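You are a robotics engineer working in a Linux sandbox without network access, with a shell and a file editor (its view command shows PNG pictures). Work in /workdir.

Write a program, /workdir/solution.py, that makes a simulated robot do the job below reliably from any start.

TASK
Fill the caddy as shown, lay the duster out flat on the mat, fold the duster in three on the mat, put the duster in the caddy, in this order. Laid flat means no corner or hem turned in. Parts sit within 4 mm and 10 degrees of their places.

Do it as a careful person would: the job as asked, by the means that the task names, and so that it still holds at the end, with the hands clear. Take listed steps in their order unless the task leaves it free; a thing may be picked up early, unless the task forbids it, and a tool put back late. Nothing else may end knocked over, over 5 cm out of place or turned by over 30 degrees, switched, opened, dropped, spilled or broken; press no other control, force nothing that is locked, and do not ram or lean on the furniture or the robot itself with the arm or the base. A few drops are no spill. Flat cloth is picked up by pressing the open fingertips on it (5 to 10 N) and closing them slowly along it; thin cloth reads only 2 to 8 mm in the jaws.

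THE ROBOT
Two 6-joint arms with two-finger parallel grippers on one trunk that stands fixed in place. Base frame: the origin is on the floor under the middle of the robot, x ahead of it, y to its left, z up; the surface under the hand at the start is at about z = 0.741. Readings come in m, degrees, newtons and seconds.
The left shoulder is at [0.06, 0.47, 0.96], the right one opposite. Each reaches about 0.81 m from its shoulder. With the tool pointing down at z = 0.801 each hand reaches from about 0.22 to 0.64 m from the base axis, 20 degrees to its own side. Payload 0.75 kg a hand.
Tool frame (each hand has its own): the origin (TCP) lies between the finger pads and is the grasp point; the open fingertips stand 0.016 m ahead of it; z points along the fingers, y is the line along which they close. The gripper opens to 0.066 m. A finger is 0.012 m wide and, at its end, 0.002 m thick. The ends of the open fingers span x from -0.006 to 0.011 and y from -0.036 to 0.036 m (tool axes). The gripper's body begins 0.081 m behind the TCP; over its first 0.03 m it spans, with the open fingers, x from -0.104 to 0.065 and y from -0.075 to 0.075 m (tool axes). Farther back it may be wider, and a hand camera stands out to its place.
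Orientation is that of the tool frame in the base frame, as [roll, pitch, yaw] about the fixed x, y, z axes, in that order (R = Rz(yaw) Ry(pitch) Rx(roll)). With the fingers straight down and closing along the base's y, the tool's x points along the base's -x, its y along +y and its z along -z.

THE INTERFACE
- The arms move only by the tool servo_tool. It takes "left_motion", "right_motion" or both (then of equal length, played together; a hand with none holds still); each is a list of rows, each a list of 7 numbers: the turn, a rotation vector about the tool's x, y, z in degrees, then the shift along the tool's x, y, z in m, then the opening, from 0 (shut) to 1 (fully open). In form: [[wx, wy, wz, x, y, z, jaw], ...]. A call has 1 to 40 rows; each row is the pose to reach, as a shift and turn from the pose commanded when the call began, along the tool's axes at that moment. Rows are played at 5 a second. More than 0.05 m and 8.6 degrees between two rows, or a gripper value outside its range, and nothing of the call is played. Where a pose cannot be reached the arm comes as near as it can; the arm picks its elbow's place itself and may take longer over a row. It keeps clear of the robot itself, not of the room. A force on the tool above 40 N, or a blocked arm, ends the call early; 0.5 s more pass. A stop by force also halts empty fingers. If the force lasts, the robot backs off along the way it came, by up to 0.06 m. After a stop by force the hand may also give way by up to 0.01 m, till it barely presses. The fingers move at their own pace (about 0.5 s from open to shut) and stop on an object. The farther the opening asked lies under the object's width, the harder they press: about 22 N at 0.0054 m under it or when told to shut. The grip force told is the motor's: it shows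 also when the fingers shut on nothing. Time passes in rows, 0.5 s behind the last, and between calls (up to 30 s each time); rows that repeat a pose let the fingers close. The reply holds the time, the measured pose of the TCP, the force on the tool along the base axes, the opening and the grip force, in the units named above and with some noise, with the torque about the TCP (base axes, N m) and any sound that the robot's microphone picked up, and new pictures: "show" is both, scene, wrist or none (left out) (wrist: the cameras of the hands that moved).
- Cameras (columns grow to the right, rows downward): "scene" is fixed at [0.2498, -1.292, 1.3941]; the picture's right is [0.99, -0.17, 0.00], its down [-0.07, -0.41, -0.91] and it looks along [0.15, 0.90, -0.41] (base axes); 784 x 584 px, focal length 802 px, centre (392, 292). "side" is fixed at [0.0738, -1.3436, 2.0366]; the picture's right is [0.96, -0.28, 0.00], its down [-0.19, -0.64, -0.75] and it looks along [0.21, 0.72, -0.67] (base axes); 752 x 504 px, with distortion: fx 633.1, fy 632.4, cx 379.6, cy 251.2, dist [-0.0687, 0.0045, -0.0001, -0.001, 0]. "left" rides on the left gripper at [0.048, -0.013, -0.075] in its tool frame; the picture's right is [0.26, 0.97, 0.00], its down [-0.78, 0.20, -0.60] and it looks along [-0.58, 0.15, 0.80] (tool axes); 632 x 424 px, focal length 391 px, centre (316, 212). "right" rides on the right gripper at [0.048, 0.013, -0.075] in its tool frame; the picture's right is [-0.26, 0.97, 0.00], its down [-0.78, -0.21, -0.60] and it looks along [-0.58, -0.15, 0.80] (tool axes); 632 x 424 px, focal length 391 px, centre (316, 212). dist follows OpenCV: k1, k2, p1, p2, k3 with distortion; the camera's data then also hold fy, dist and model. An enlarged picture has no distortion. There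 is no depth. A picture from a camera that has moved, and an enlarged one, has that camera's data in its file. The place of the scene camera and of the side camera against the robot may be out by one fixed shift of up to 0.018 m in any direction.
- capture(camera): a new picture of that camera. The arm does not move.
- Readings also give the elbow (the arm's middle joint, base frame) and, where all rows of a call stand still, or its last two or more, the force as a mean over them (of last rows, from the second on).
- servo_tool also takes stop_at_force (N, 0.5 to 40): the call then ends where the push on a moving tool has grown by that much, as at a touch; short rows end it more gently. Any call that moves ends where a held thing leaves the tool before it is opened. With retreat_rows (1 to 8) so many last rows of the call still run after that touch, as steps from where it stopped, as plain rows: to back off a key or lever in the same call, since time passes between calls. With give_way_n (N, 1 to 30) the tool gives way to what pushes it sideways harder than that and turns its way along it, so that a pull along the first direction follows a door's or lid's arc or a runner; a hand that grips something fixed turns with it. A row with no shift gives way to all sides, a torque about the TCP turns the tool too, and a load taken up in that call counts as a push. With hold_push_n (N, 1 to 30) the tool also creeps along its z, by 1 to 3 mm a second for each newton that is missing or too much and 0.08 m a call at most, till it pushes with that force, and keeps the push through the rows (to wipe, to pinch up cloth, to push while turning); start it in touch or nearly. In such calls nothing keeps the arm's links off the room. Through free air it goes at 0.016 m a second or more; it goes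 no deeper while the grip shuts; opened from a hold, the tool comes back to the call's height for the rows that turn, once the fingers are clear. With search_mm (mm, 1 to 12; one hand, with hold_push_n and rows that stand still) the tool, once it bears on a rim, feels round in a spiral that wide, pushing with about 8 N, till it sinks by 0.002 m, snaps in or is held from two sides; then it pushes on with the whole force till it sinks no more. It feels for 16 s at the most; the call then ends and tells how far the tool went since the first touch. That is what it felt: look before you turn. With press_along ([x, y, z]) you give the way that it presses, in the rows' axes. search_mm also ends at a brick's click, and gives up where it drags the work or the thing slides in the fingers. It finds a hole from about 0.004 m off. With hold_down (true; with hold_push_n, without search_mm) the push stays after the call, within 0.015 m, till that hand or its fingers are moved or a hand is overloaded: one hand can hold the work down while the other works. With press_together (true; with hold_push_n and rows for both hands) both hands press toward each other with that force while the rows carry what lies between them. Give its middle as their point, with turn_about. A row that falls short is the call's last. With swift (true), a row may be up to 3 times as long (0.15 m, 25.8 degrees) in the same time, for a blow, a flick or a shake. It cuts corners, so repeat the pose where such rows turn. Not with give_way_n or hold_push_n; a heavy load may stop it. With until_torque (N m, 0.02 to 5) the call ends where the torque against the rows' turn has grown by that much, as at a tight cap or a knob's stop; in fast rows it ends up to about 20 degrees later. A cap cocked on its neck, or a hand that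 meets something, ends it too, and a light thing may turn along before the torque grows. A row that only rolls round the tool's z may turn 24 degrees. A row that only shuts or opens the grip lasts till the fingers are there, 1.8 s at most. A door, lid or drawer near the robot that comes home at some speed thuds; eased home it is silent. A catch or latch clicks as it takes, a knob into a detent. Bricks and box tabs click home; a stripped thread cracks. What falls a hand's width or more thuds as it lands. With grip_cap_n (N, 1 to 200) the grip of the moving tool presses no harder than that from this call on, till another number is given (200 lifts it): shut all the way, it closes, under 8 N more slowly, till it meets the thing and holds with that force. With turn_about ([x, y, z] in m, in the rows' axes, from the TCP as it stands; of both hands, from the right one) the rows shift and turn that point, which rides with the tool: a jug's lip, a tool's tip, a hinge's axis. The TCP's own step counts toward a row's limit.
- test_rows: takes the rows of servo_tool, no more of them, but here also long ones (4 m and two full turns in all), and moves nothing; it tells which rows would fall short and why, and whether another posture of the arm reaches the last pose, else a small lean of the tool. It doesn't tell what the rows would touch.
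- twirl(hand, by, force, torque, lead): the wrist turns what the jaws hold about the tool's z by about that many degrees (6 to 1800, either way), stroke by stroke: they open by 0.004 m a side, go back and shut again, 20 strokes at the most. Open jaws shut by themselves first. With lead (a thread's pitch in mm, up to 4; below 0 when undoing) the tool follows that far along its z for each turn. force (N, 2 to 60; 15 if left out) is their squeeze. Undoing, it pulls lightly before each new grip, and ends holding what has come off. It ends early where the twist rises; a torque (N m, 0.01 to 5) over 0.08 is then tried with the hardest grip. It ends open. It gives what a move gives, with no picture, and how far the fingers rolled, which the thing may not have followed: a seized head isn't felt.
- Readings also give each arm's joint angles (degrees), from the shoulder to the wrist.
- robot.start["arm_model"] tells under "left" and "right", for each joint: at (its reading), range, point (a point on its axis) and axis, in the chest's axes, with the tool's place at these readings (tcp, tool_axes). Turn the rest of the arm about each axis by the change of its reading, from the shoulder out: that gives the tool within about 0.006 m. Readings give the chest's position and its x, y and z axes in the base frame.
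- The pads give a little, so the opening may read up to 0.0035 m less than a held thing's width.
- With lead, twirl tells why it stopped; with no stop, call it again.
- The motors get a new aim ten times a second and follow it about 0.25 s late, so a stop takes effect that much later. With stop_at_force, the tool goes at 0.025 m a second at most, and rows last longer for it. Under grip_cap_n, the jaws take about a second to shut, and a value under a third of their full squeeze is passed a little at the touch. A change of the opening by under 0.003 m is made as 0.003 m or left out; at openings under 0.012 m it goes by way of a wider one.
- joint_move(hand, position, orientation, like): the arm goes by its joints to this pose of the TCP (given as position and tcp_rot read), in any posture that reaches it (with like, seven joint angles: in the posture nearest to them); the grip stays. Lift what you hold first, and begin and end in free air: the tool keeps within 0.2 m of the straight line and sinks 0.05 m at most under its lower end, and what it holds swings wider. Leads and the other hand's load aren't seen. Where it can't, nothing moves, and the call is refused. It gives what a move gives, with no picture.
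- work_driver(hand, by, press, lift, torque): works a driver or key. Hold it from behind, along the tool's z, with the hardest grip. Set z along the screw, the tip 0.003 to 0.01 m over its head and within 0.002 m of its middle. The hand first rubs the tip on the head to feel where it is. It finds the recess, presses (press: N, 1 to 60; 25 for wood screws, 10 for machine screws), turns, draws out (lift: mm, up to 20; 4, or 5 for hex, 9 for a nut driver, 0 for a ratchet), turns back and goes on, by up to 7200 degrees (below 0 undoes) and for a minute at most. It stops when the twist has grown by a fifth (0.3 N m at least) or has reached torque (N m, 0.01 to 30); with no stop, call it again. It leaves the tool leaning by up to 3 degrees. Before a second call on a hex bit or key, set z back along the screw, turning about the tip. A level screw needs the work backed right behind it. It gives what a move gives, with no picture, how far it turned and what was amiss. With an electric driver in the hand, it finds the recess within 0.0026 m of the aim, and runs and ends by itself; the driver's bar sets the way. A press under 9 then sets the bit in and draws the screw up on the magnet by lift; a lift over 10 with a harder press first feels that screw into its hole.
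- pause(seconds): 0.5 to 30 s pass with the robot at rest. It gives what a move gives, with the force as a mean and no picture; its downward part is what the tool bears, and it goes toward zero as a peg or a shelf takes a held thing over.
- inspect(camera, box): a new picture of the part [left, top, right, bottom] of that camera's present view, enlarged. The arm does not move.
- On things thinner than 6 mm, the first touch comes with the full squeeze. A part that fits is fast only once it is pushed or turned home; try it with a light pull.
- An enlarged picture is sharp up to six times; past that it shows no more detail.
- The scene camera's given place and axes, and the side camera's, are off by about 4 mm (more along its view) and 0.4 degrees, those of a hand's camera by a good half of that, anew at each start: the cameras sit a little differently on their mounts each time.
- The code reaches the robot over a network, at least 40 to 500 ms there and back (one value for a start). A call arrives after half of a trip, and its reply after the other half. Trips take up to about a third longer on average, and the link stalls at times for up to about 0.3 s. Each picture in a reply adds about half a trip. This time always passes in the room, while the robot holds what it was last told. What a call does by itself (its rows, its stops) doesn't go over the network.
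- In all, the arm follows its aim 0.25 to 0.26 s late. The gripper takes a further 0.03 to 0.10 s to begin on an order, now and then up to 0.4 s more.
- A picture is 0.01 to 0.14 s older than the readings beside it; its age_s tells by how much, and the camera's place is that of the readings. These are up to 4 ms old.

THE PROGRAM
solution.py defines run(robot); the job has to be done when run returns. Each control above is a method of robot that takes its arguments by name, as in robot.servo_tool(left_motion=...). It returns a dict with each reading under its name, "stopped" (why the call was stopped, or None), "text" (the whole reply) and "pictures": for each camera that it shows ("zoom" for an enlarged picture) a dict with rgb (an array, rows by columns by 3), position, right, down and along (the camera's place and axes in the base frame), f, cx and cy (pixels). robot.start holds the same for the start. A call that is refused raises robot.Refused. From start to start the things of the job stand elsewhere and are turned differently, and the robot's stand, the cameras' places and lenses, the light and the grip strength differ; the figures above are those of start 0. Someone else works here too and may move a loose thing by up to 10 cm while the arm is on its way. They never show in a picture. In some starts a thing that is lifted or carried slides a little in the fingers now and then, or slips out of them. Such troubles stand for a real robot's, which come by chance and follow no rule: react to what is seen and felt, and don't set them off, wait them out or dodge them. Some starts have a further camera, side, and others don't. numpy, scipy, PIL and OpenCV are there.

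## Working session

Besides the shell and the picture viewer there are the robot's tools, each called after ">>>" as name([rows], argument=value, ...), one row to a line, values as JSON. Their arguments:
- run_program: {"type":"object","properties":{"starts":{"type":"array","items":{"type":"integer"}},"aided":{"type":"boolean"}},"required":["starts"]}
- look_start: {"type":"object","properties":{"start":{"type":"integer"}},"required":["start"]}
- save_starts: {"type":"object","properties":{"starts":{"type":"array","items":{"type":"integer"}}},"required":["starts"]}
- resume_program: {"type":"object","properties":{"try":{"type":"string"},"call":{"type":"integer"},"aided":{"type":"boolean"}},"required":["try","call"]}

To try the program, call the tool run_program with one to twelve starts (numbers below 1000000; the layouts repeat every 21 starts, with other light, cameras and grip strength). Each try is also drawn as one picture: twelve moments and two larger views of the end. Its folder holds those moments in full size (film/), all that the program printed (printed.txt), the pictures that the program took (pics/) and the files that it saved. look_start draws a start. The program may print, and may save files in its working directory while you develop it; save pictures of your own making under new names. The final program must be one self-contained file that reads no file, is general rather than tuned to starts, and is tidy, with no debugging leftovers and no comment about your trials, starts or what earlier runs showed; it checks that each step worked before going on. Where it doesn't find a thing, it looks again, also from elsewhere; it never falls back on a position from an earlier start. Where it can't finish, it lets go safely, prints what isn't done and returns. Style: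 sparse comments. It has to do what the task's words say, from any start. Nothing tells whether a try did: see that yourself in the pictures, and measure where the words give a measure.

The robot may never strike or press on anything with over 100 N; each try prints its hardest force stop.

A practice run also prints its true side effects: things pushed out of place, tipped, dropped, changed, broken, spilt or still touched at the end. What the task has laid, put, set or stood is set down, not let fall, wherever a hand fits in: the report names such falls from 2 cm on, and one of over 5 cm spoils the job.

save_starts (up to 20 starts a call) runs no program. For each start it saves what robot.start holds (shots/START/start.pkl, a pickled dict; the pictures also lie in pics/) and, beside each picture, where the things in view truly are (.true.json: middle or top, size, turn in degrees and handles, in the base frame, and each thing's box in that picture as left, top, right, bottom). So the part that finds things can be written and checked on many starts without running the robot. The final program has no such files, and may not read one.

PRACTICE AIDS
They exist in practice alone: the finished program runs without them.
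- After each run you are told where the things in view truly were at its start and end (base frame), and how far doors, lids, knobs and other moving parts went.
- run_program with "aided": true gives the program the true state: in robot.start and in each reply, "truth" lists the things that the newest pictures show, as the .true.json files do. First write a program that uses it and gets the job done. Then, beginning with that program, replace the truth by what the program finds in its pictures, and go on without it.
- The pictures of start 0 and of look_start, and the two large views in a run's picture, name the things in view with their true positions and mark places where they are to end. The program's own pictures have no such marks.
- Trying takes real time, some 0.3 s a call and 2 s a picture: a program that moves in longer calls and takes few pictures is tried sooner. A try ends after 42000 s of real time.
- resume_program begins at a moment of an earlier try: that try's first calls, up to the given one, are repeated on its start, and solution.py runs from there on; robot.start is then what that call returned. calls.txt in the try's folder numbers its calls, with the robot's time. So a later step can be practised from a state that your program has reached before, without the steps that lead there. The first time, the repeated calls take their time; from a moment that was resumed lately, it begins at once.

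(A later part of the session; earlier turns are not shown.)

```bash
cd /workdir && cat src/d_parts.py | head -260
```

```text
PAD = np.array([0.0035, 0.0, 0.006])
SOCKET_DEPTH = 0.016
ENTRY = 0.0065
LIKELY, SURE = 0.22, 0.33


def park(arm):
    return at([0.27, 0.36 * arm.side], 0.96), tool(0), 1.0


def go(rig, arm, *stops, **options):
    """Move one hand, and the other out of its way."""
    other = rig.arms[arm is rig.left]
    path = arm.path(*stops, **options)
    if min(room(row, other.aim) for row in path) < 0.05:
        rig.move(other, park(other))
    rig.play({arm: path})


def viewpoint(arm, centre, half, z, beside):
    """The pose from which a hand sees a whole patch past its fingers, as near and as steeply as can be."""
    centre = np.asarray(centre, float)[:2]
    points = grid((0, 0), (1, 1), 0.5, 0).reshape(-1, 3) * at(half, 0) + at(centre, z)
    lens, margins = arm.lens
    home = bearing(arm.shoulder[:2] - centre)
    options = []
    for way, back, height in product((home, 180 + wrap(home - 180) / 2, 180), np.arange(0.05, 0.4, 0.05), np.arange(0.26, 0.5, 0.05)):
        eye = at(centre + back * heading(way), z + height)
        tilt = np.degrees(np.arctan2(back, height))
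        for facing, lean in product(way + 180 - arm.side * np.arange(-10, 31, 10), tilt - np.arange(15, 46, 6)):
            p, R = eye_pose(arm, eye, facing, lean)
            if 0.25 < arm.stretch(p, R) < 0.555 and p[0] > 0.2 and beside(p):
                local = (points - eye) @ R @ arm.eye[1] @ turn(arm.mount[:3])
                pixels = local[:, :2] / local[:, 2:] * lens.f + lens.centre
                margin = (values(margins, pixels) - np.abs(pixels - pixels.clip(0, margins.shape[::-1])).sum(1)).min()
                options.append((min(margin, 10) - 0.15 * tilt - 10 * height, (p, R, 1.0)))
    for _, pose in sorted(options, key=lambda option: -option[0]):
        if arm.within_limits(*pose[:2]):
            say('view', arm.name, round(_, 1))  #D
            return pose
    raise Mishap(f"the {arm.name} hand cannot look there")


def gaze(rig, patches, z=MAT_TOP):
    """Look at {arm: (centre, half)}; two hands keep to their sides, and one with nothing to see stands back."""
    middle = np.mean([centre[1] for centre, _ in patches.values()])
    poses = {arm: park(arm) for arm in rig.arms}
    for arm, patch in patches.items():
        poses[arm] = viewpoint(arm, *patch, z, lambda p: len(patches) == 1 or (p[1] - middle) * arm.side > 0.14)
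    paths = {arm: arm.path(pose, speed=0.22, rest=1) for arm, pose in poses.items()}
    for arm, other in (rig.arms, rig.arms[::-1]):
        if len(paths) == 2 and min(room(row, other.aim) for row in paths[arm]) < 0.02:
            rig.play({other: paths.pop(other)})
    rig.play(paths)
    return [Sight(rig.look(arm.name)) for arm in patches]


class Hold:
    """How a hand holds a part: the lean of the tool, and the part's foot and yaw from it."""

    def __init__(self, arm, part, lean, twist):
        self.arm, self.part, self.lean, self.twist = arm, part, lean, twist
        self.width = 2 * part.half[0 if twist % 180 else 1]
        self.offset = tool(0, lean) @ PAD - part.grip * UP

    def pose(self, foot, facing, tilt=(0, 0)):
        """The tool's pose; the part's top may lean by `tilt` degrees along and across the facing."""
        axes = turn(np.radians(facing) * UP) @ turn(np.radians([-tilt[1], tilt[0], 0]))
        return np.asarray(foot)[:3] - axes @ self.offset, axes @ tool(0, self.lean)

    def frame(self):
        p, R = self.arm.pose
        return p, R @ tool(0, self.lean).T

    def place(self):
        p, axes = self.frame()
        return np.r_[p + axes @ self.offset, bearing(axes[:, 0]) + self.twist]

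    def measure(self, place):
        origin, axes = self.frame()
        self.offset[[0, 2]] = (axes.T @ (place[:3] - origin))[[0, 2]]

    def jaw(self, spare):
        return min(1.0, (self.width + 2 * spare) / OPENING)

    @property
    def firm(self):
        return abs(self.arm.gap - self.width) < 0.005

    def check(self):
        if not self.firm:
            raise Mishap(f"the {self.part.name} is not in the hand")


class Probe:
    """Feels a held part into its socket: the elbow rests, the shoulder only sinks, and the light joints steer."""

    def __init__(self, rig, hold, socket, facing):
        self.rig, self.hold, self.arm, self.socket, self.facing = rig, hold, hold.arm, socket, facing
        self.axes = turn(np.radians(facing) * UP)
        self.bank = -np.degrees(np.arcsin(0.055 + 0.0018 / hold.part.half[0]))
        rig.move(self.arm, *(hold.pose(socket + self.axes @ [0, ENTRY + y, z], facing, (0, self.bank))
                             for y, z in ((0.009, 0.032), (0.004, 0.015))), speed=0.05, spin=25)
        hold.check()
        self.told = self.arm.inverse(*self.arm.told, self.arm.q)
        sag, friction = self.arm.drag(self.arm.q)
        self.friction = friction * self.arm.play[:, 1]
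        self.bias = sag + self.arm.play[:, 0]
        self.usual = self.lag = self.bias[1] + self.friction[1]
        self.log = []  #D

    @property
    def foot(self):
        return self.axes.T @ (self.hold.place()[:3] - self.socket)

    def joints(self, foot, bank):
        """The joints that put the foot there with the elbow as it is; the part may pitch a little."""
        arm, foot = self.arm, self.socket + self.axes @ foot
        p, R = self.hold.pose(foot, self.facing, (0, bank))
        q, free, weight = arm.q.copy(), [0, 1, 3, 4, 5], np.repeat([1.0, 0.02], 3)
        for _ in range(4):
            p1, R1, axes, points = arm.chain(q + arm.offset)
            tip = p1 + R1 @ R.T @ (foot - p)
            J = np.vstack([np.cross(axes, tip - points).T, axes.T])[:, free]
            q[free] += np.linalg.lstsq(weight[:, None] * J, weight * np.r_[foot - tip, turn_of(R @ R1.T)], rcond=None)[0]
        return q

    def step(self, spots, lead, share=0.5, bank=None):
        """Steer the foot through the spots with the shoulder `lead` degrees ahead; returns the share of that by which it sank."""
        arm, bank = self.arm, self.bank if bank is None else bank
        height, drop = self.foot[2], np.radians(lead) * norm((self.socket - arm.shoulder)[:2])
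        aim, slip, rows = arm.aim_q, arm.slip, []
        for t, spot in zip(np.arange(1, len(spots) + 1) / len(spots), spots):
            q = self.joints(at(spot, height - t * share * drop), self.bank + t * (bank - self.bank))
            slip = np.clip(slip + 3.0 * (q - aim) / self.friction, -1, 1)
            slip[1:3] = 1, arm.slip[2]
            aim, told = q, q + self.bias + slip * self.friction
            told[1:3] = max(self.told[1], q[1] + self.lag + np.radians(lead) * (1 - share)), self.told[2]
            self.told = told
            rows.append((arm.forward(told), arm.jaw, q, slip))
        if not self.rig.send(self.rig.subdivide({arm: rows})):
            raise Mishap(f"the {self.hold.part.name} was stopped on its way in")
        self.hold.check()
        self.bank = bank
        arm.aim_q = np.r_[aim[0], arm.q[1:3], aim[3:]]
        self.log.append('%s%.0f(%.1f,%.1f,%.1f|%.0f)' % ('dsf'[(len(spots) > 3) + 2 * (share == 1)], -bank, *self.foot * 1e3, arm.force[2]))  #D
        return (height - self.foot[2]) / drop

    def touch(self):
        """Lower the part till its low edge is in the socket or on the rim; returns the height of the rim."""
        blocked = 0
        for _ in range(14):
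            high = self.foot[2] > 0.007
            sank = self.step([(0, ENTRY)], *((0.5, 1.0) if high else (0.35,)))
            if high:
                self.lag = np.clip(self.told[1] - self.arm.q[1], self.usual - 0.009, self.usual + 0.009)
                self.bias += (self.arm.aim_q - self.arm.q) * (self.foot[2] > 0.004)
            blocked = blocked + 1 if sank < 0.4 else 0
            if blocked > 2 * high or self.foot[2] < -0.0025:
                break
        return max(self.foot[2], -0.002)

    def engage(self, rim):
        """Slide the low edge against the socket's far wall, which centres the part; returns whether it then sank."""
        spot = np.array([0, ENTRY])
        for end in np.array([[0, -3.5], [1.5, -5], [-1.5, -5], [3, -6.5], [-3, -6.5]]) / 1000:
            back = np.array([end[0], ENTRY])
            self.step(np.vstack([np.linspace(spot, back, 5)[1:] if end[0] else [back], np.linspace(back, end, 6)[1:]]), 0.35)
            spot = end
            for _ in range(3):
                sank = self.step([end], 0.4)
                if rim - self.foot[2] > (0.002 if sank < 0.3 else 0.003):
                    return True
                if sank < 0.3:
                    break
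        return False

    def sink(self, rim):
        """Stand the part upright and press it down, wiggling where it sticks; returns how deep it got."""
        spot, wiggles = self.foot[:2] - [0, 0.0005], [0.0015, 0.0025]
        for _ in range(12):
            upright = self.bank == 0
            if self.step([spot] * (2 - upright), 0.6, bank=min(self.bank + 5.5, 0)) < 0.3 and upright:
                if rim - self.foot[2] > 0.0125 or not wiggles:
                    break
                radius = wiggles.pop(0)
                self.step([spot + radius * heading(a) for a in range(90, 451, 45)] + [spot], 0.5, 0.0)
            if rim - self.foot[2] > SOCKET_DEPTH + 0.001:
                break
        return rim - self.foot[2]

    def seat(self):
        rim = self.touch()
        depth = self.sink(rim) if self.engage(rim) else 0.0
        say('TRY', self.hold.part.name[:6], self.hold.lean, 'IN' if depth > 0.010 else 'OUT', round(depth * 1e3, 1), ' '.join(self.log), true_error(self.hold.part, self.hold.place(), np.zeros(3))[4:])  #D
        return depth > 0.010


def within(xy, place, half):
    return (np.abs((xy[:2] - place[:2]) @ planar(place[-1])) < half).all()


class Kit:
    """Brings the parts to their sockets: the left hand stands each on the mat, the right takes it from there."""

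    def __init__(self, rig, mat, seen):
        self.rig, self.mat = rig, mat
        self.relay = at([max(mat[0] - MAT_HALF[0] + 0.04, 0.33), 0.0], MAT_TOP)
        self.places, self.seated, self.upset, self.caddy, self.hold = {}, [], set(), None, None
        for arm in rig.arms:
            clear = np.uint8(Sight(seen[arm][0]).free)
            arm.lens = seen[arm][0], cv2.distanceTransform(clear, cv2.DIST_L2, 3) - cv2.distanceTransform(1 - clear, cv2.DIST_L2, 3)
        sights = [Sight(view) for view in seen[rig.left]]
        for part in PARTS:
            self.note(part, sights, mat[:2] + [-0.04, 0.25], (0.22, 0.36))
        if not self.note_caddy([Sight(view) for view in seen[rig.right]], mat[:2] + [0, -0.37]):
            self.find_caddy()

    @property
    def tray(self):
        return np.r_[placed(at(TRAY, 0), self.caddy), self.caddy[3]]

    def socket(self, part):
        return placed(at(part.socket, 0), self.caddy)

    def seat_of(self, part):
        return np.r_[self.socket(part) - SOCKET_DEPTH * UP, self.caddy[3] + 90]

    def floor(self, xy):
        if self.caddy is not None and within(xy, self.caddy, CADDY_HALF):
            return TRAY_FLOOR if within(xy, self.tray, TRAY_HALF) else CADDY_TOP
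        return MAT_TOP if within(xy, self.mat, MAT_HALF) else BENCH

    def shape_of(self, part):
        return next((shape for shape in self.places if shape.upright is part), None)

    def note(self, part, sights, centre, half):
        """Note where in a patch the part is, and whether it has fallen over; returns how well it shows, or 0."""
        floors = [self.floor(point) for point in grid(centre, half, 0.02, 0).reshape(-1, 3)]
        levels = [self.floor(centre)] if np.ptp(floors) < 0.01 else [min(floors), CADDY_TOP]
        self.places.pop(self.shape_of(part), None)
        fits = []
        for shape, z in product([part] + part.fallen * (part in self.upset), levels):
            fit, place = shape.find(sights, centre, half, z)
            if fit > LIKELY and abs(self.floor(place) - z) < 0.01:
                place[2] = self.floor(place)
                fits.append((*refine(shape.scorer(sights), place, [(0.002, 0.0003, 0 if shape.round else 1.5, 0.5)]), shape))
        say('note', part.name, [(round(f, 2), p.round(3), ([part] + part.fallen).index(s)) for f, p, s in fits], true_error(part, fits[0][1] if fits else None, self.mat))  #D
        if not fits:
            return 0.0
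        fit, place, shape = max(fits, key=lambda fit: fit[0] + 0.04 * (fit[2] is part))
        self.places[shape] = place
        return fit

    def hide_seated(self, sights):
        for sight, part in product(sights, self.seated):
            sight.hide(np.maximum(placed(part.solid, self.seat_of(part)), [-9, -9, CADDY_TOP]))
        return sights

    def seek(self, part):
```

```bash
cd /workdir && cat src/d_parts.py | tail -n +261
```

```text
        """Look over the bench, patch by patch, till the part shows clearly; else take the best sign of it."""
        left, right = self.rig.arms
        patches = [(left, self.mat[:2] + [-0.10, 0.38]), (left, self.mat[:2] + [-0.08, 0.15]), (right, self.mat[:2] + [-0.08, -0.08]),
                   (right, self.caddy[:2] + [-0.07, 0.03]), (right, self.caddy[:2] + [0.1, 0.03]), (left, self.mat[:2] + [0.1, 0.3]),
                   (right, self.mat[:2] + [0.1, -0.08]), (left, self.mat[:2] + [-0.05, 0.58])]
        signs = []
        for arm, centre in patches:
            sights = self.hide_seated(gaze(self.rig, {arm: (centre, (0.12, 0.14))}))
            for sight, (other, place) in product(sights, self.places.items()):
                sight.hide(placed(other.solid, place))
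            if fit := self.note(part, sights, centre, (0.17, 0.2)):
                shape = self.shape_of(part)
                signs.append((fit, shape, self.places.pop(shape)))
                if fit > SURE:
                    break
        if not signs:
            raise Mishap(f"the {part.name} was not found")
        _, shape, self.places[shape] = max(signs, key=lambda sign: sign[0])

    def note_caddy(self, sights, centre):
        fit, place = fit_caddy(sights, centre, (0.12, 0.15))
        say('caddy', round(fit, 2), place, self.caddy)  #D
        if fit > 0.45:
            self.caddy = place
        return fit > 0.45

    def caddy_views(self):
        """Views in which the caddy was found, one after the other and each from another place."""
        usual = self.mat[:2] + [0, -0.37]
        last = usual if self.caddy is None else self.caddy[:2]
        for centre, half in ((last + [0, 0.03], (0.16, 0.08)), (last, (0.2, 0.14)), (usual + [0, 0.1], (0.2, 0.2)), (usual - [0, 0.1], (0.2, 0.2))):
            sights = gaze(self.rig, {self.rig.right: (centre, half)}, CADDY_TOP + 0.01)
            if self.note_caddy(sights, centre):
                yield sights

    def find_caddy(self):
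        if not next(self.caddy_views(), None):
            raise Failed("the caddy was not found")

    def is_seated(self, part):
        for sights in islice(self.caddy_views(), 2):
            home, proud = (refine(part.scorer(sights, CADDY_TOP), self.seat_of(part) + [0, 0, rise, 0], [(0.0025, 0.0005, 0, 1)])[0]
                           for rise in (0, SOCKET_DEPTH))
            say('seated', part.name, round(home, 2), round(proud, 2), true_error(part, self.seat_of(part), self.mat))  #D
            if home > max(0.17, proud - 0.05):
                return True
        return False

    def clearance(self, hold, place, facing):
        """The space between the opened fingers and the other parts."""
        spaces = [0.02]
        for other, spot in self.places.items():
            if other is not hold.part:
                along, across = np.abs((spot - place)[:2] @ planar(facing))
                rise = max(other.height - hold.part.grip + 0.011, 0)
                span = hold.jaw(0.007) * OPENING / 2 + 0.003 + 0.42 * rise
                spaces.append(np.hypot(max(along - 0.008 - 0.22 * rise, 0), max(across - span, 0)) - other.half.max())
        return min(spaces)

    def plan(self, arm, part, goal, ends):
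        """The best hold and facing with which to take the part to the goal; `ends` gives the facing there for each twist."""
        place, options = self.places[part], []
        radial = arm.facing(place)
        ways = [(radial + swing, 0) for swing in range(-90, 91, 15)] if part.round else [(place[3] - twist, twist) for twist in ends]
        for facing, twist in ways:
            reach = lambda foot: [foot[:3] + (part.grip + rise) * UP for rise in (-0.03, 0.07)]
            leans = [arm.lean_for(reach(place), facing), arm.lean_for(reach(goal), ends[twist])]
            if None not in leans:
                hold = Hold(arm, part, max(leans), twist)
                if arm.within_limits(*hold.pose(place, facing)):
                    cost = abs(wrap(facing - radial)) / 90 + hold.lean / 20 - 150 * min(self.clearance(hold, place, facing), 0.012)
                    options.append((cost, hold, facing))
        if not options:
            del self.places[part]
            raise Mishap(f"the {part.name} is out of reach")
        return min(options, key=lambda option: option[0])[1:]

    def take(self, hold, facing):
        """Home in on the part by sight and grip it; returns the facing."""
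        rig, arm, part = self.rig, hold.arm, hold.part
        place, above = self.places[part], part.height - part.grip + 0.022
        back = 0.025 + 0.0018 * hold.lean
        go(rig, arm, hold.pose(at(place[:2] - back * heading(facing), place[2] + 0.115 - part.grip), facing) + (1.0,), rest=1)
        for close in (False, True, True, True):
            self.note(part.upright, [Sight(rig.look(arm.name))], place[:2], (0.03, 0.03))
            if part not in self.places:
                raise Mishap(f"the {part.name} is not where it was")
            moved, place = norm((self.places[part] - place)[:2]), self.places[part]
            if not part.round:
                facing += wrap(place[3] - hold.twist - facing, 180)
            if part.swing == 180 and abs(wrap(place[3] - hold.twist - facing)) > 90:
                raise Mishap(f"the {part.name} lies the other way round")
            if close and moved < 0.004:
                break
            rig.move(arm, hold.pose(place[:3] + above * UP, facing) + (1.0,), speed=0.1)
            rig.settle(arm, within=0.002, tries=1)
        del self.places[part]
        p, R = hold.pose(place, facing)
        rig.move(arm, (p + above * UP, R, hold.jaw(0.007)), (p, R), speed=0.07)
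        rig.settle(arm, within=0.0012)
        show(arm, 'grasp')  #D
        rig.play({arm: arm.path((None, None, hold.jaw(0.001)), (None, None, 0.0), rows=2)}, touch=True)
        show(arm, 'shut')  #D
        hold.check()
        self.hold = hold
        hold.measure(place)
        if arm is rig.right and part is part.upright:
            fit, place = refine(part.scorer([Sight(rig.look(arm.name))]), hold.place(), [(0.004, 0.0004, 0, 1)])
            say('offset', hold.lean, round(facing), hold.offset * 1e3, 'fit', round(fit, 2), ((place - hold.place())[:2] @ planar(facing) * 1e3).round(1), true_error(part, place, self.mat))  #D
            if fit > 0.25:
                hold.measure(place)
        return facing

    def carry(self, hold, *stops, speed=0.15):
        go(self.rig, hold.arm, *(hold.pose(foot, facing) for foot, facing in stops), speed=speed)
        show(hold.arm, 'carried'); fault(self.rig, hold.arm, hold.part.name)  #D
        hold.check()

    def let_go(self, hold, rise=0.075):
        arm, self.hold = hold.arm, None
        self.rig.play({arm: arm.path((None, None, hold.jaw(0.006)), rows=1, rest=2)}, touch=True)
        self.rig.move(arm, (arm.aim[0] + 0.02 * UP,), speed=0.05)
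        self.rig.move(arm, (arm.aim[0] + (rise - 0.02) * UP,))

    def set_down(self, hold, facing, goal, end, height):
        """Carry the part at this height, and set it down on the mat."""
        arm = hold.arm
        self.carry(hold, (at(hold.place(), height), facing), speed=0.1)
        self.carry(hold, (at(goal, height), end), (goal + 0.008 * UP, end))
        self.rig.play({arm: arm.path(hold.pose(goal, end), speed=0.03)}, push={arm: 4})
        show(arm, 'down')  #D
        hold.check()
        self.places[hold.part] = np.r_[hold.place()[:2], MAT_TOP, end + hold.twist]
        self.let_go(hold)

    def shift(self, arm, part, goal, ends):
        """Take the part and set it down at the goal, passing over what stands in the way."""
        hold, facing = self.plan(arm, part, goal, ends)
        facing = self.take(hold, facing)
        way = np.linspace(hold.place()[:2], goal[:2], 30)
        things = list(self.places.items()) + [(other, self.seat_of(other)) for other in self.seated]
        tops = [spot[2] + other.height for other, spot in things if np.linalg.norm(way - spot[:2], axis=1).min() < 0.075]
        self.set_down(hold, facing, goal, ends[hold.twist], 0.013 + max(tops + [self.floor(spot) + 0.012 for spot in way]))

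    def hand_over(self, part):
        radial, across = self.rig.left.facing(self.relay), self.rig.right.facing(self.relay) + 90
        # The block is left with its length across the right hand's way.
        ends = {0: radial} if part.round else {twist: radial + wrap(across - twist - radial, 180) for twist in (0, 90, 180, 270)}
        self.shift(self.rig.left, part, self.relay, ends)

    def stand_up(self, fallen):
        """Lay a fallen part with its top toward the robot, grip it with the tool leaning back, and pitch it upright."""
        arm = self.rig.arms[int(self.places[fallen][1] < 0)]
        goal = at([self.relay[0] + 0.02, 0.06 * arm.side], MAT_TOP)
        if norm(self.places[fallen][:3] - goal) > 0.03 or abs(wrap(self.places[fallen][3] - 180)) > 20:
            self.shift(arm, fallen, goal, {0: 180, 180: 0})
        hold = Hold(arm, fallen, -35, 0)
        facing = self.take(hold, self.places[fallen][3])
        self.carry(hold, (at(hold.place(), MAT_TOP + 0.08), facing), speed=0.08)
        standing = Hold(arm, fallen.upright, 55, 0 if abs(hold.width - 2 * fallen.upright.half[1]) < 0.001 else 90)
        standing.offset = turn([0, -np.pi / 2, 0]) @ (hold.offset + [-fallen.upright.waist, 0, fallen.height / 2])
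        self.hold = standing
        self.rig.move(arm, standing.pose(goal + 0.07 * UP, 0), spin=25)
        self.set_down(standing, 0, goal, 0, MAT_TOP + 0.03)

    def caddy_sight(self, hold):
        sight = Sight(self.rig.look("right"))
        sight.hide(placed(hold.part.solid, hold.place()))
        return sight

    def beside(self, hold, rise=0.022):
        """The place next to the socket from which the held part does not hide it."""
        return placed(at(hold.part.socket + [-0.008 - 0.0007 * hold.lean, 0.022 + hold.part.half[0]], rise), self.caddy), self.caddy[3]

    def aim_at_socket(self, hold):
        """Fit the caddy anew from close by; if it seems to have moved, look for it from higher up first."""
        for least in (0.45, 0.25):
            score = caddy_scorer(self.hide_seated([self.caddy_sight(hold)]))
            fit, place = refine(score, self.caddy, [(0.008, 0.001, 1.5, 0.5), (0.001, 0.0002, 0.4, 0.1)])
            say('local caddy', round(fit, 2), ((place - self.caddy) * [1e3, 1e3, 1e3, 1]).round(1), true_error(hold.part, hold.place(), self.mat))  #D
            if fit > least:
                self.caddy = place
                return
            self.carry(hold, self.beside(hold, 0.13))
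            self.note_caddy([self.caddy_sight(hold)], self.caddy[:2])
            self.carry(hold, self.beside(hold, 0.13), self.beside(hold))
        raise Mishap("the caddy is not where it was")

    def insert(self, part):
        rig, arm = self.rig, self.rig.right
        hold, facing = self.plan(arm, part, self.socket(part), dict.fromkeys([0] if part.round else [90, 270], self.caddy[3]))
        facing = self.take(hold, facing)
        self.carry(hold, (at(hold.place(), self.beside(hold)[0][2]), facing), speed=0.1)
        for _ in range(3):
            beside, end = self.beside(hold)
            self.carry(hold, (beside + 0.02 * at(heading(end + 90), 0), end), (beside, end))
            self.aim_at_socket(hold)
            if Probe(rig, hold, self.socket(part), self.caddy[3]).seat():
                return self.let_go(hold)
            self.carry(hold, (at(hold.place(), CADDY_TOP + 0.028), end), speed=0.06)
        raise Mishap(f"the {part.name} did not go in")

    def release(self):
        """Set down what is still held, and raise the open hands."""
        hold = self.hold
        if hold and hold.firm:
            facing = hold.place()[3] - hold.twist
            self.set_down(hold, facing, self.relay, hold.arm.facing(self.relay), max(CADDY_TOP + 0.028, hold.place()[2]))
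        self.hold = None
        for arm in self.rig.arms:
            self.rig.move(arm, (None, None, max(arm.jaw, min(1.0, (arm.gap + 0.012) / OPENING))), rest=2)
            self.rig.move(arm, (at(arm.aim[0], max(arm.aim[0][2], 0.88)),))

    def bring(self, part):
        if not self.shape_of(part):
            if self.is_seated(part):
                return
            self.seek(part)
        if part not in self.places:
            self.stand_up(self.shape_of(part))
        if norm(self.places[part][:2] - self.rig.right.shoulder[:2]) > 0.62:
            self.hand_over(part)
        self.insert(part)
        if not self.is_seated(part):
            raise Mishap(f"the {part.name} does not show in its socket")

    def fill(self):
        for part in PARTS:
            for attempt in range(7):
                try:
                    if attempt:
                        self.upset.add(part)
                        self.release()
                    self.bring(part)
                    break
                except Mishap as mishap:
                    print(mishap)
                    say('MISHAP', mishap)  #D
            else:
                raise Failed(f"the {part.name} is not in the caddy")
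            self.seated.append(part)
```

```bash
cd /workdir && cat src/e_cloth.py src/f_run.py
```

```text
SIDE = 0.28
CLOTH = MAT_TOP + 0.002
SCOOP, BITE = 0.036, 0.027
INSET = BITE / np.sqrt(2)
TWIST = 0.004


class Outline:
    """The duster as it shows from above."""

    def __init__(self, sights, centre, half, z=CLOTH + 0.002, materials=("duster", "tan")):
        step = 0.001
        points = grid(centre, half, step, z)
        share = sum(sight.view.sample(sight.share(*materials) * sight.free, points) for sight in sights)
        free = sum(sight.view.sample(sight.free, points) for sight in sights)
        mask = ndimage.binary_fill_holes(largest(tidy(share > 0.4 * np.maximum(free, 1), 5, 3)))
        self.area = mask.sum() * step ** 2
        if self.area < 0.001:
            raise Mishap("the duster is not where it was")
        contour = max(cv2.findContours(np.uint8(mask), cv2.RETR_EXTERNAL, cv2.CHAIN_APPROX_NONE)[0], key=len)[:, 0]
        rim = ndimage.gaussian_filter1d(points[contour[:, 1], contour[:, 0], :2], 1.0, axis=0, mode="wrap")
        way = np.r_[0, np.cumsum(np.linalg.norm(np.diff(rim, axis=0), axis=1))]
        self.rim = np.stack([np.interp(np.arange(0, way[-1], step), way, rim[:, k]) for k in (0, 1)], 1)
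        free[[0, -1]] = free[:, [0, -1]] = 0
        self.true = values(ndimage.minimum_filter(free, 7), (self.rim - points[0, 0, :2])[:, ::-1] / step) > 0.5
        self.centre = points[mask][:, :2].mean(0)

    def corners(self, arm=30, widest=128):
        """The sharp tips of the outline, each with the way in along its middle."""
        before, after = (unit(np.roll(self.rim, k, 0) - self.rim) for k in (arm, -arm))
        convex = np.sign(cv2.contourArea(np.float32(self.rim), True)) * (after[:, 0] * before[:, 1] - after[:, 1] * before[:, 0]) > 0
        angle = np.where(convex, np.degrees(np.arccos(np.clip((before * after).sum(1), -1, 1))), 180)
        tips = (angle == ndimage.minimum_filter1d(angle, 41, mode="wrap")) & (angle < widest)
        tips &= ndimage.minimum_filter1d(self.true, 21, mode="wrap")
        return [(self.rim[i], unit(before[i] + after[i])) for i in np.flatnonzero(tips)]

    def corner(self, way):
        """The tip that lies farthest that way."""
        corners = [corner for corner in self.corners() if corner[1] @ unit(way) < -0.3]
        if not corners:
            raise Mishap("no corner of the duster shows")
        return max(corners, key=lambda corner: corner[0] @ way)

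    def box(self):
        """Middle, length, width and the way along the smallest rectangle round it."""
        centre, size, angle = cv2.minAreaRect(np.float32(self.rim))
        return np.array(centre), max(size), min(size), heading(angle + 90 * (size[1] > size[0]))

    def end(self, middle, along):
        """Where the outline begins on this line."""
        ahead, aside = ((self.rim - middle) @ planar(bearing(along))).T
        return middle + along * ahead[np.abs(aside) < 0.012].min(initial=0)

    def fills_box(self, slack):
        middle, length, width, along = self.box()
        corners = slab((length / 2, width / 2), 0)[:, :2] @ planar(bearing(along)).T + middle
        return all(np.linalg.norm(self.rim - corner, axis=1).min() < slack for corner in corners)

    def is_flat(self, share):
        return self.area > share * SIDE ** 2 and self.fills_box(0.026)

    def is_strip(self):
        _, length, width, _ = self.box()
        return length > SIDE - 0.02 and 0.085 < width < 0.118 and self.area < 0.39 * SIDE ** 2 and self.fills_box(0.035)


def with_tips_at(tip, R, jaw=None):
    return tip + 0.0053 * abs(R[2, 0]) * UP - R @ TIP, R, jaw


def tips_of(arm):
    p, R = arm.aim
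    return p + R @ TIP - 0.0053 * abs(R[2, 0]) * UP


def posture(R):
    """The tool's facing, and its lean as a vector."""
    tilt = np.cross(-UP, R[:, 2])
    lean = np.arcsin(min(1, norm(tilt)))
    return bearing(-(turn(-unit(tilt) * lean) @ R)[:2, 0]), np.degrees(lean) * unit(R[:2, 2])


def leaning(facing, lean):
    return tool(facing, norm(lean), bearing(lean))


def level_tool(arm, spots, facing):
    """The tool with both fingertips level, leaning no more than it must to reach the spots."""
    lean = arm.lean_for([at(spot, z) for spot in spots for z in (CLOTH, CLOTH + 0.04)], facing)
    if lean is None:
        raise Mishap(f"the duster is out of the {arm.name} hand's reach")
    return tool(facing, lean)


def best_facing(arm, spot, wanted):
    """The facing next to the wanted one, either way round, with which the hand gets at the spot."""
    radial = arm.facing(spot)
    wanted = radial + wrap(wanted - radial, 180)
    options = []
    for facing in np.linspace(wanted, radial, 7):
        lean = arm.lean_for([at(spot, CLOTH), at(spot, CLOTH + 0.04)], facing)
        if lean is not None:
            options.append((lean + 0.3 * abs(facing - wanted), facing))
    return min(options, default=(0, radial))[1]


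class Duster:
    """Spreads the duster on the mat, folds it and lays it in the caddy."""

    def __init__(self, rig, kit):
        self.rig, self.kit, self.mat = rig, kit, kit.mat
        self.stage, self.spreads, self.tucks, self.insets = "loose", 0, 0, {}
        self.near = self.mat[0] - MAT_HALF[0] + 0.02
        self.middle = np.array([self.near + SIDE / 2, max(0.0, self.mat[1] - 0.065)])
        self.patch = self.mat[:2] + [0.08, 0.3], np.array([0.16, 0.15])

    def see(self, centre, half):
        """The outline about this place, each hand within reach looking at its side of it."""
        arms = [arm for arm in self.rig.arms if centre[1] * arm.side > -0.18]
        shift = np.array([0, half[1] / 3 * (len(arms) - 1)])
        outline = Outline(gaze(self.rig, {arm: (centre + arm.side * shift, half - shift) for arm in arms}), centre, (0.32, 0.32))
        say('see', round(outline.area / SIDE ** 2, 3), outline.true.mean().round(2), np.array(outline.box()[1:3]), [c[0].round(3) for c in outline.corners()]); duster()  #D
        return outline

    def find(self):
        """The outline, looked for where it is expected, then all over the bench, and again if it runs out of view."""
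        wide = np.array([0.18, 0.18])
        for centre, half in [self.patch] + [(self.mat[:2] + [0, y], wide) for y in (0, 0.35, -0.33)]:
            with suppress(Mishap):
                outline = self.see(centre, half)
                for _ in range(2):
                    if outline.true.mean() < 0.8 or (outline.true.mean() < 0.97 and outline.centre[1] < self.middle[1] + 0.17):
                        outline = self.see(outline.centre, wide)
                return outline
        raise Failed("the duster was not found")

    def press(self, poses, force):
        """Bring the fingertips down on the cloth; returns the pushes that give this force."""
        rig = self.rig
        rig.play({arm: arm.path((p + 0.035 * UP, R, jaw), (p + 0.015 * UP,), speed=0.1) for arm, (p, R, jaw) in poses.items()})
        rig.settle(*poses, within=0.002, tries=2)
        push = dict.fromkeys(poses, force)
        for _ in range(3):
            rig.play({arm: arm.path((pose[0],), speed=0.05) for arm, pose in poses.items()}, push=push)
            lack = {arm: force + 4 - arm.force[2] for arm in poses}
            if max(map(abs, lack.values())) < 3:
                break
            push = {arm: push[arm] + np.clip(lack[arm], -8, 8) for arm in poses}
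        return push

    def pinch(self, poses, force=10, sweep=np.zeros(3)):
        """Press, shut and lift a little; returns the hands that came up empty."""
        rig, push = self.rig, self.press(poses, force)
        paths = {}
        for arm in poses:
            (p, R), jaws = arm.aim, np.linspace(arm.jaw, 0.24, int(arm.jaw / (0.08 if sweep.any() else 0.16)))[1:]
            drift = OPENING / 2 * (sweep - abs(R[2, 1]) * UP)
            paths[arm] = [(p + (arm.jaw - max(jaw, 0.1)) * drift, R, jaw) for jaw in np.r_[jaws, 0, 0]]
        rig.play(paths, push=push)
        for _ in range(2):
            if rig.stopped or not all(arm.squeeze > 2 and arm.gap < 0.014 for arm in poses):
                rig.play({arm: [arm.aim + (0.0,)] for arm in poses}, push=push)
        for _ in range(2):
            if rig.play({arm: arm.path((at(arm.aim[0], pose[0][2] + 0.012), None, 0.0), speed=0.03) for arm, pose in poses.items()}, touch=True):
                break
        say('pinch', [(arm.gap, arm.squeeze) for arm in poses])  #D
        return [arm for arm in poses if arm.gap < 0.0006]

    def take_corners(self, corners):
        """Each hand looks at its corner from close by and scoops it up along the diagonal."""
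        rig, corners = self.rig, dict(corners)

        def scoop(arm, bite, width):
            tip, inward = corners[arm]
            spot = tip + (bite - width / 2) * inward
            R = level_tool(arm, [spot], best_facing(arm, spot, bearing(inward) + 90))
            return with_tips_at(at(spot, CLOTH - 0.001), R, width / OPENING)

        for bite, width in ((BITE, SCOOP), (BITE + 0.005, SCOOP), (BITE + 0.012, SCOOP)):
            poses = {arm: scoop(arm, bite, width) for arm in corners}
            rig.play({arm: arm.path((p + R @ [0.035, 0, -0.085] + 0.02 * norm(R[:2, 2]) * UP, R, 1.0), rest=1) for arm, (p, R, _) in poses.items()})
            for arm, (tip, inward) in corners.items():
                outline = Outline([Sight(rig.look(arm.name))], tip, (0.09, 0.09))
                found = [corner for corner in outline.corners(20) if norm(corner[0] - tip) < 0.03 and corner[1] @ inward > 0.6]
                say('corner', tip, round(bearing(inward)), [((c[0] - tip).round(3), round(bearing(c[1]))) for c in found])  #D
                if not found:
                    raise Mishap("the duster's corner is not where it was")
                tip, way = max(found, key=lambda corner: -corner[0] @ inward)
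                corners[arm] = tip, unit(inward + way)
            empty = self.pinch({arm: scoop(arm, bite, width) for arm in corners})
            self.insets.update(dict.fromkeys(corners, bite / np.sqrt(2)))
            corners = {arm: corners[arm] for arm in empty}
            if not corners:
                return
            self.lift(empty, 0.02)
        raise Mishap("the duster's corner could not be picked up")

    def carry(self, ways, facings=None, step=0.022):
        """Lead the fingertips through these points, leaning outward where the reach calls for it."""
        ways = {arm: np.array([tips_of(arm)] + list(way)) for arm, way in ways.items()}
        legs = np.max([np.linalg.norm(np.diff(way, axis=0), axis=1) for way in ways.values()], 0)
        marks = np.r_[0, np.cumsum(np.maximum(np.ceil(legs / step), 1))]
        rows = np.arange(1, marks[-1] + 1)
        paths = {}
        for arm, way in ways.items():
            tips = np.stack([np.interp(rows, marks, way[:, k]) for k in range(3)], 1)
            facing, lean = posture(arm.aim[1])
            faces = facing + wrap((facings or {}).get(arm, facing) - facing) * rows / rows[-1]
            leans = np.outer(1 - rows / rows[-1], lean)
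            outward = np.array([heading(arm.facing(tip)) for tip in tips])
            extra = np.array([self.extra_lean(arm, *row) for row in zip(tips, faces, leans, outward)])
            extra = (extra - 4.0 * np.abs(rows[:, None] - rows)).max(1)
            paths[arm] = [with_tips_at(tip, leaning(*row), arm.jaw) for tip, *row in zip(tips, faces, leans + extra[:, None] * outward)]
        self.rig.play(paths)
        say('carried', [(arm.gap, arm.force.round(0)) for arm in ways])  #D
        if self.rig.stopped or min(arm.gap for arm in ways) < 0.0005:
            raise Mishap("the duster slipped")

    @staticmethod
    def extra_lean(arm, tip, facing, lean, outward):
        for extra in range(80):
            total = lean + extra * outward
            R = leaning(facing, total)
            if arm.stretch(tip - R @ TIP, R) <= EASY_REACH + (FULL_REACH - EASY_REACH) * min(norm(total) / 38, 1) ** 2:
                return extra
        raise Mishap(f"the {arm.name} hand cannot take the duster that far")

    def lift(self, arms, rise):
        self.rig.play({arm: arm.path((arm.aim[0] + rise * UP - 0.04 * at(arm.aim[1][:2, 2], 0),), speed=0.12) for arm in arms})

    def put(self, slides, z=CLOTH, width=0.025, force=5):
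        """Set the pinches down, and wipe them out as the fingers open."""
        spots = {arm: with_tips_at(at(tips_of(arm), z), arm.aim[1])[0] for arm in slides}
        push = dict.fromkeys(slides, force)
        self.rig.play({arm: arm.path((spot,), speed=0.06) for arm, spot in spots.items()}, push=push)
        self.rig.play({arm: [(spots[arm] + k / 6 * at(slide, 0), arm.aim[1], min(k / 3, 1) * width / OPENING) for k in range(1, 7)]
                       for arm, slide in slides.items()}, push=push)
        self.lift(slides, 0.06)

    def fetch(self, outline):
        """Draw the duster over to where both hands reach its near corners."""
        arm = self.rig.left
        self.take_corners({arm: outline.corner([-1, -1])})
        start, goal = tips_of(arm), at([0.41, self.middle[1] - 0.08], CLOTH + 0.012)
        self.carry({arm: [at([start[0] + 0.015, start[1] + 0.35 * (goal[1] - start[1])], goal[2]), goal]}, {arm: -55}, step=0.03)
        self.put({arm: 0.025 * heading(-125)})

    def hands(self, x, z, shift=0.0):
        return {arm: at([x + inset - INSET + arm.side * TWIST, self.middle[1] + shift + arm.side * (SIDE / 2 - inset - 0.002)], z)
                for arm, inset in self.insets.items()}

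    def lead(self, *stops, **options):
        """Both hands, a duster's width apart, go through these pairs of x and z."""
        stops = [self.hands(*stop) for stop in stops]
        self.carry({arm: [stop[arm] for stop in stops] for arm in self.rig.arms}, **options)

    def square_on(self):
        return {arm: posture(arm.aim[1])[0] + wrap(45 * arm.side - posture(arm.aim[1])[0], 180) for arm in self.rig.arms}

    def take_near_corners(self, outline):
        self.take_corners({arm: outline.corner([-1, arm.side]) for arm in self.rig.arms})

    def spread(self, outline):
        """Let the duster hang from its near corners, then lay it down toward the robot."""
        self.take_near_corners(outline)
        start, far, end = np.mean([tips_of(arm)[0] for arm in self.rig.arms]), min(self.near + 0.35, 0.69), self.near + INSET + 0.005
        self.lead((0.6 * start + 0.4 * far, 0.93), (far, CLOTH + 0.29), facings=self.square_on(), step=0.03)
        fault(self.rig, None, 'spread')  #D
        self.lead((far - 0.04, CLOTH + 0.245), (end + 0.08, CLOTH + 0.03), (end, CLOTH + 0.012), step=0.025)
        self.put({arm: 0.025 * unit([-1, arm.side]) for arm in self.rig.arms})

    def fold(self, outline):
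        """Pleat the duster: the far third stays, the middle one is laid out over it, the near one back over that."""
        third, start, shift = SIDE / 3, 0.275, 0.010
        crease, top = start - INSET + 2 * third + 0.004, 2 * third - INSET
        self.take_near_corners(outline)
        self.lead((start, CLOTH + 0.015), facings=self.square_on(), step=0.015)
        self.lead((start + 0.35 * top, CLOTH + 0.5 * top), (crease - 0.01, CLOTH + top - 0.01, shift),
                  (crease + 0.03, CLOTH + top - 0.015, shift), step=0.02)
        self.lead((crease + third + 0.009, CLOTH + third - INSET + 0.008, shift), step=0.015)
        self.lead((crease + third - 0.03, CLOTH + third - INSET + 0.005, shift), (crease + INSET + 0.005, CLOTH + 0.02, shift), step=0.012)
        self.put({arm: 0.025 * unit([-1, arm.side]) for arm in self.rig.arms}, z=CLOTH + 0.002, force=3)

    def take_strip(self, outline):
        """Scoop up all three layers at the folded duster's end; returns the way along it."""
        rig, arm, width = self.rig, self.rig.right, 0.052
        middle, _, _, along = outline.box()
        along = along * np.sign(along @ (middle - arm.shoulder[:2]))
        facing = bearing(along) - 90

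        def scoop(end):
            spot = end + (width / 2 - 0.005) * along
            R = turn(np.radians(5) * at(heading(facing), 0)) @ level_tool(arm, [spot], facing)
            return with_tips_at(at(spot, CLOTH - 0.001 + width / 2 * abs(R[2, 1])), R, width / OPENING)

        end = outline.end(middle, along)
        p, R, _ = scoop(end)
        go(rig, arm, (p + R @ [0.035, 0, -0.085], R, 1.0), rest=1)
        close = Outline([Sight(rig.look(arm.name))], end + 0.02 * along, (0.09, 0.09))
        say('end', end, ((close.end(middle, along) - end) * 1e3).round(1), (close.centre - middle) @ planar(90) @ along)  #D
        if norm(close.end(middle, along) - end) > 0.015 or abs((close.centre - middle) @ planar(90) @ along) > 0.025:
            raise Mishap("the folded duster is not where it was")
        if self.pinch({arm: scoop(close.end(middle, along))}, 12, 0.7 * at(along, 0)):
            raise Mishap("the folded duster could not be picked up")
        return along

    def stow(self, outline):
        """Let the folded duster hang from one end, and lay it along the tray."""
        arm = self.rig.right
        self.kit.find_caddy()
        along = self.take_strip(outline)
        start, way = tips_of(arm)[:2], self.kit.caddy[3]
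        over = lambda x, z: placed(np.array([x, -0.006, TRAY_FLOOR - CADDY_TOP + z]), self.kit.tray)
        self.carry({arm: [at(start + 0.015 * along, 0.80)]}, step=0.025)
        closeup(self.rig, at(start, 0.765), 'raised')  #D
        self.carry({arm: [at(start + 0.04 * along - [0.03, 0], 1.0), at(start - [0.06, 0], 1.11)]}, step=0.025)
        fault(self.rig, arm, 'hung')  #D
        self.carry({arm: [over(-0.02, 0.365), over(0.16, 0.31)]}, {arm: way - 90}, step=0.015)
        closeup(self.rig, over(0.1, 0.15), 'above', 0.18)  #D
        self.carry({arm: [over(0.145, 0.265), over(-0.10, 0.035), over(-0.125, 0.02)]}, step=0.015)
        closeup(self.rig, over(0, 0.02), 'down', 0.18)  #D
        self.put({arm: -0.004 * heading(way)}, z=TRAY_FLOOR + 0.005, force=3)

    def tuck(self, slack):
        """Look into the tray and draw in what hangs over its rim; returns whether the duster lay all inside."""
        rig, arm = self.rig, self.rig.right
        sights = self.kit.hide_seated(next(self.kit.caddy_views(), []))
        tray, axes = self.kit.tray[:2], planar(self.kit.caddy[3])
        outline = Outline(sights, tray, (0.3, 0.25), CADDY_TOP + 0.002, ("duster",))
        local = (outline.rim - tray) @ axes
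        beyond = np.abs(local) - TRAY_HALF
        i, axis = np.unravel_index(beyond.argmax(), beyond.shape)
        say('tray', round(outline.area / SIDE ** 2, 3), local.min(0), local.max(0), outline.true.mean().round(2)); duster()  #D
        if beyond[i, axis] < slack:
            return True
        spot = tray + axes @ np.clip(local[i], 0.025 - TRAY_HALF, TRAY_HALF - 0.025)
        p, R, _ = with_tips_at(at(spot, TRAY_FLOOR + 0.006), level_tool(arm, [spot], best_facing(arm, spot, self.kit.caddy[3])))
        go(rig, arm, (at(p, 0.88), R, 0.0))
        push = self.press({arm: (p, R, 0.0)}, 3)
        stroke = min(beyond[i, axis] + 0.008, 0.05) * np.sign(local[i, axis]) * at(axes[:, axis], 0)
        rig.play({arm: arm.path((p - stroke,), speed=0.04)}, push=push)
        self.lift([arm], 0.08)
        return False

    def release(self):
        """Lay down what the hands still hold, and raise them open."""
        holding = [arm for arm in self.rig.arms if arm.jaw == 0 and arm.gap > 0.0005]
        if holding:
            self.carry({arm: [at(tips_of(arm), CLOTH + 0.012)] for arm in holding})
            self.put({arm: np.zeros(2) for arm in holding})
        self.rig.play({arm: arm.path((None, None, 1.0), (at(arm.aim[0], max(arm.aim[0][2], 0.86)),)) for arm in self.rig.arms})

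    def step(self):
        """Do what the duster's looks call for, so that a spoilt step is done again."""
        if self.stage == "stowed":
            self.tucks += 1
            if self.tuck(0.003 + 0.002 * self.tucks):
                self.stage = "done"
            return
        outline = self.find()
        middle, length, width, along = outline.box()
        if self.stage == "folded" and outline.is_strip():
            self.stow(outline)
            self.stage = "stowed"
        elif outline.is_flat(0.955 - 0.007 * self.spreads) and norm(middle - self.middle) < 0.035 and abs(wrap(bearing(along), 90)) < 10:
            dump((self.rig, self.kit, self), 'flat')  #D
            self.stage, self.patch = "flat", (np.array([0.49, self.middle[1]]), np.array([0.08, 0.165]))
            self.fold(outline)
            self.stage = "folded"
            dump((self.rig, self.kit, self), 'folded')  #D
        elif outline.centre[1] > self.middle[1] + 0.17:
            self.stage, self.patch = "loose", (self.middle + [0.01, 0.05], np.array([0.17, 0.19]))
            self.fetch(outline)
        else:
            self.stage, self.patch = "loose", (self.middle, np.array([0.16, 0.165]))
            self.spread(outline)
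            self.spreads = min(self.spreads + 1, 4)

    def finish(self):
        upset = False
        for _ in range(20):
            try:
                if upset:
                    self.release()
                upset = False
                self.step()
            except Mishap as mishap:
                print(mishap)
                say('MISHAP', mishap)  #D
                upset = True
            if self.stage == "done":
                return
        raise Failed("the duster could not be brought further")
def run(robot):
    rig, kit, duster = Rig(robot), None, None
    try:
        kit = Kit(rig, *survey_bench(rig))
        dump((rig, kit), 'survey')  #D
        kit.fill()
        dump((rig, kit), 'filled')  #D
        duster = Duster(rig, kit)
        duster.finish()
        print("done")
    except Failed as failure:
        steps = ["fill the caddy", "lay the duster flat", "fold the duster", "put the duster in the caddy"]
        done = {"loose": 1, "flat": 2}.get(duster.stage, 3) if duster else 0
        print(f"{failure}; not done: {', '.join(steps[done:])}")
        say('FAILED', failure)  #D
        if kit:
            with suppress(Failed):
                (duster or kit).release()
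    with suppress(Failed):
        rig.play({arm: arm.path(park(arm)[:2]) for arm in rig.arms})
```

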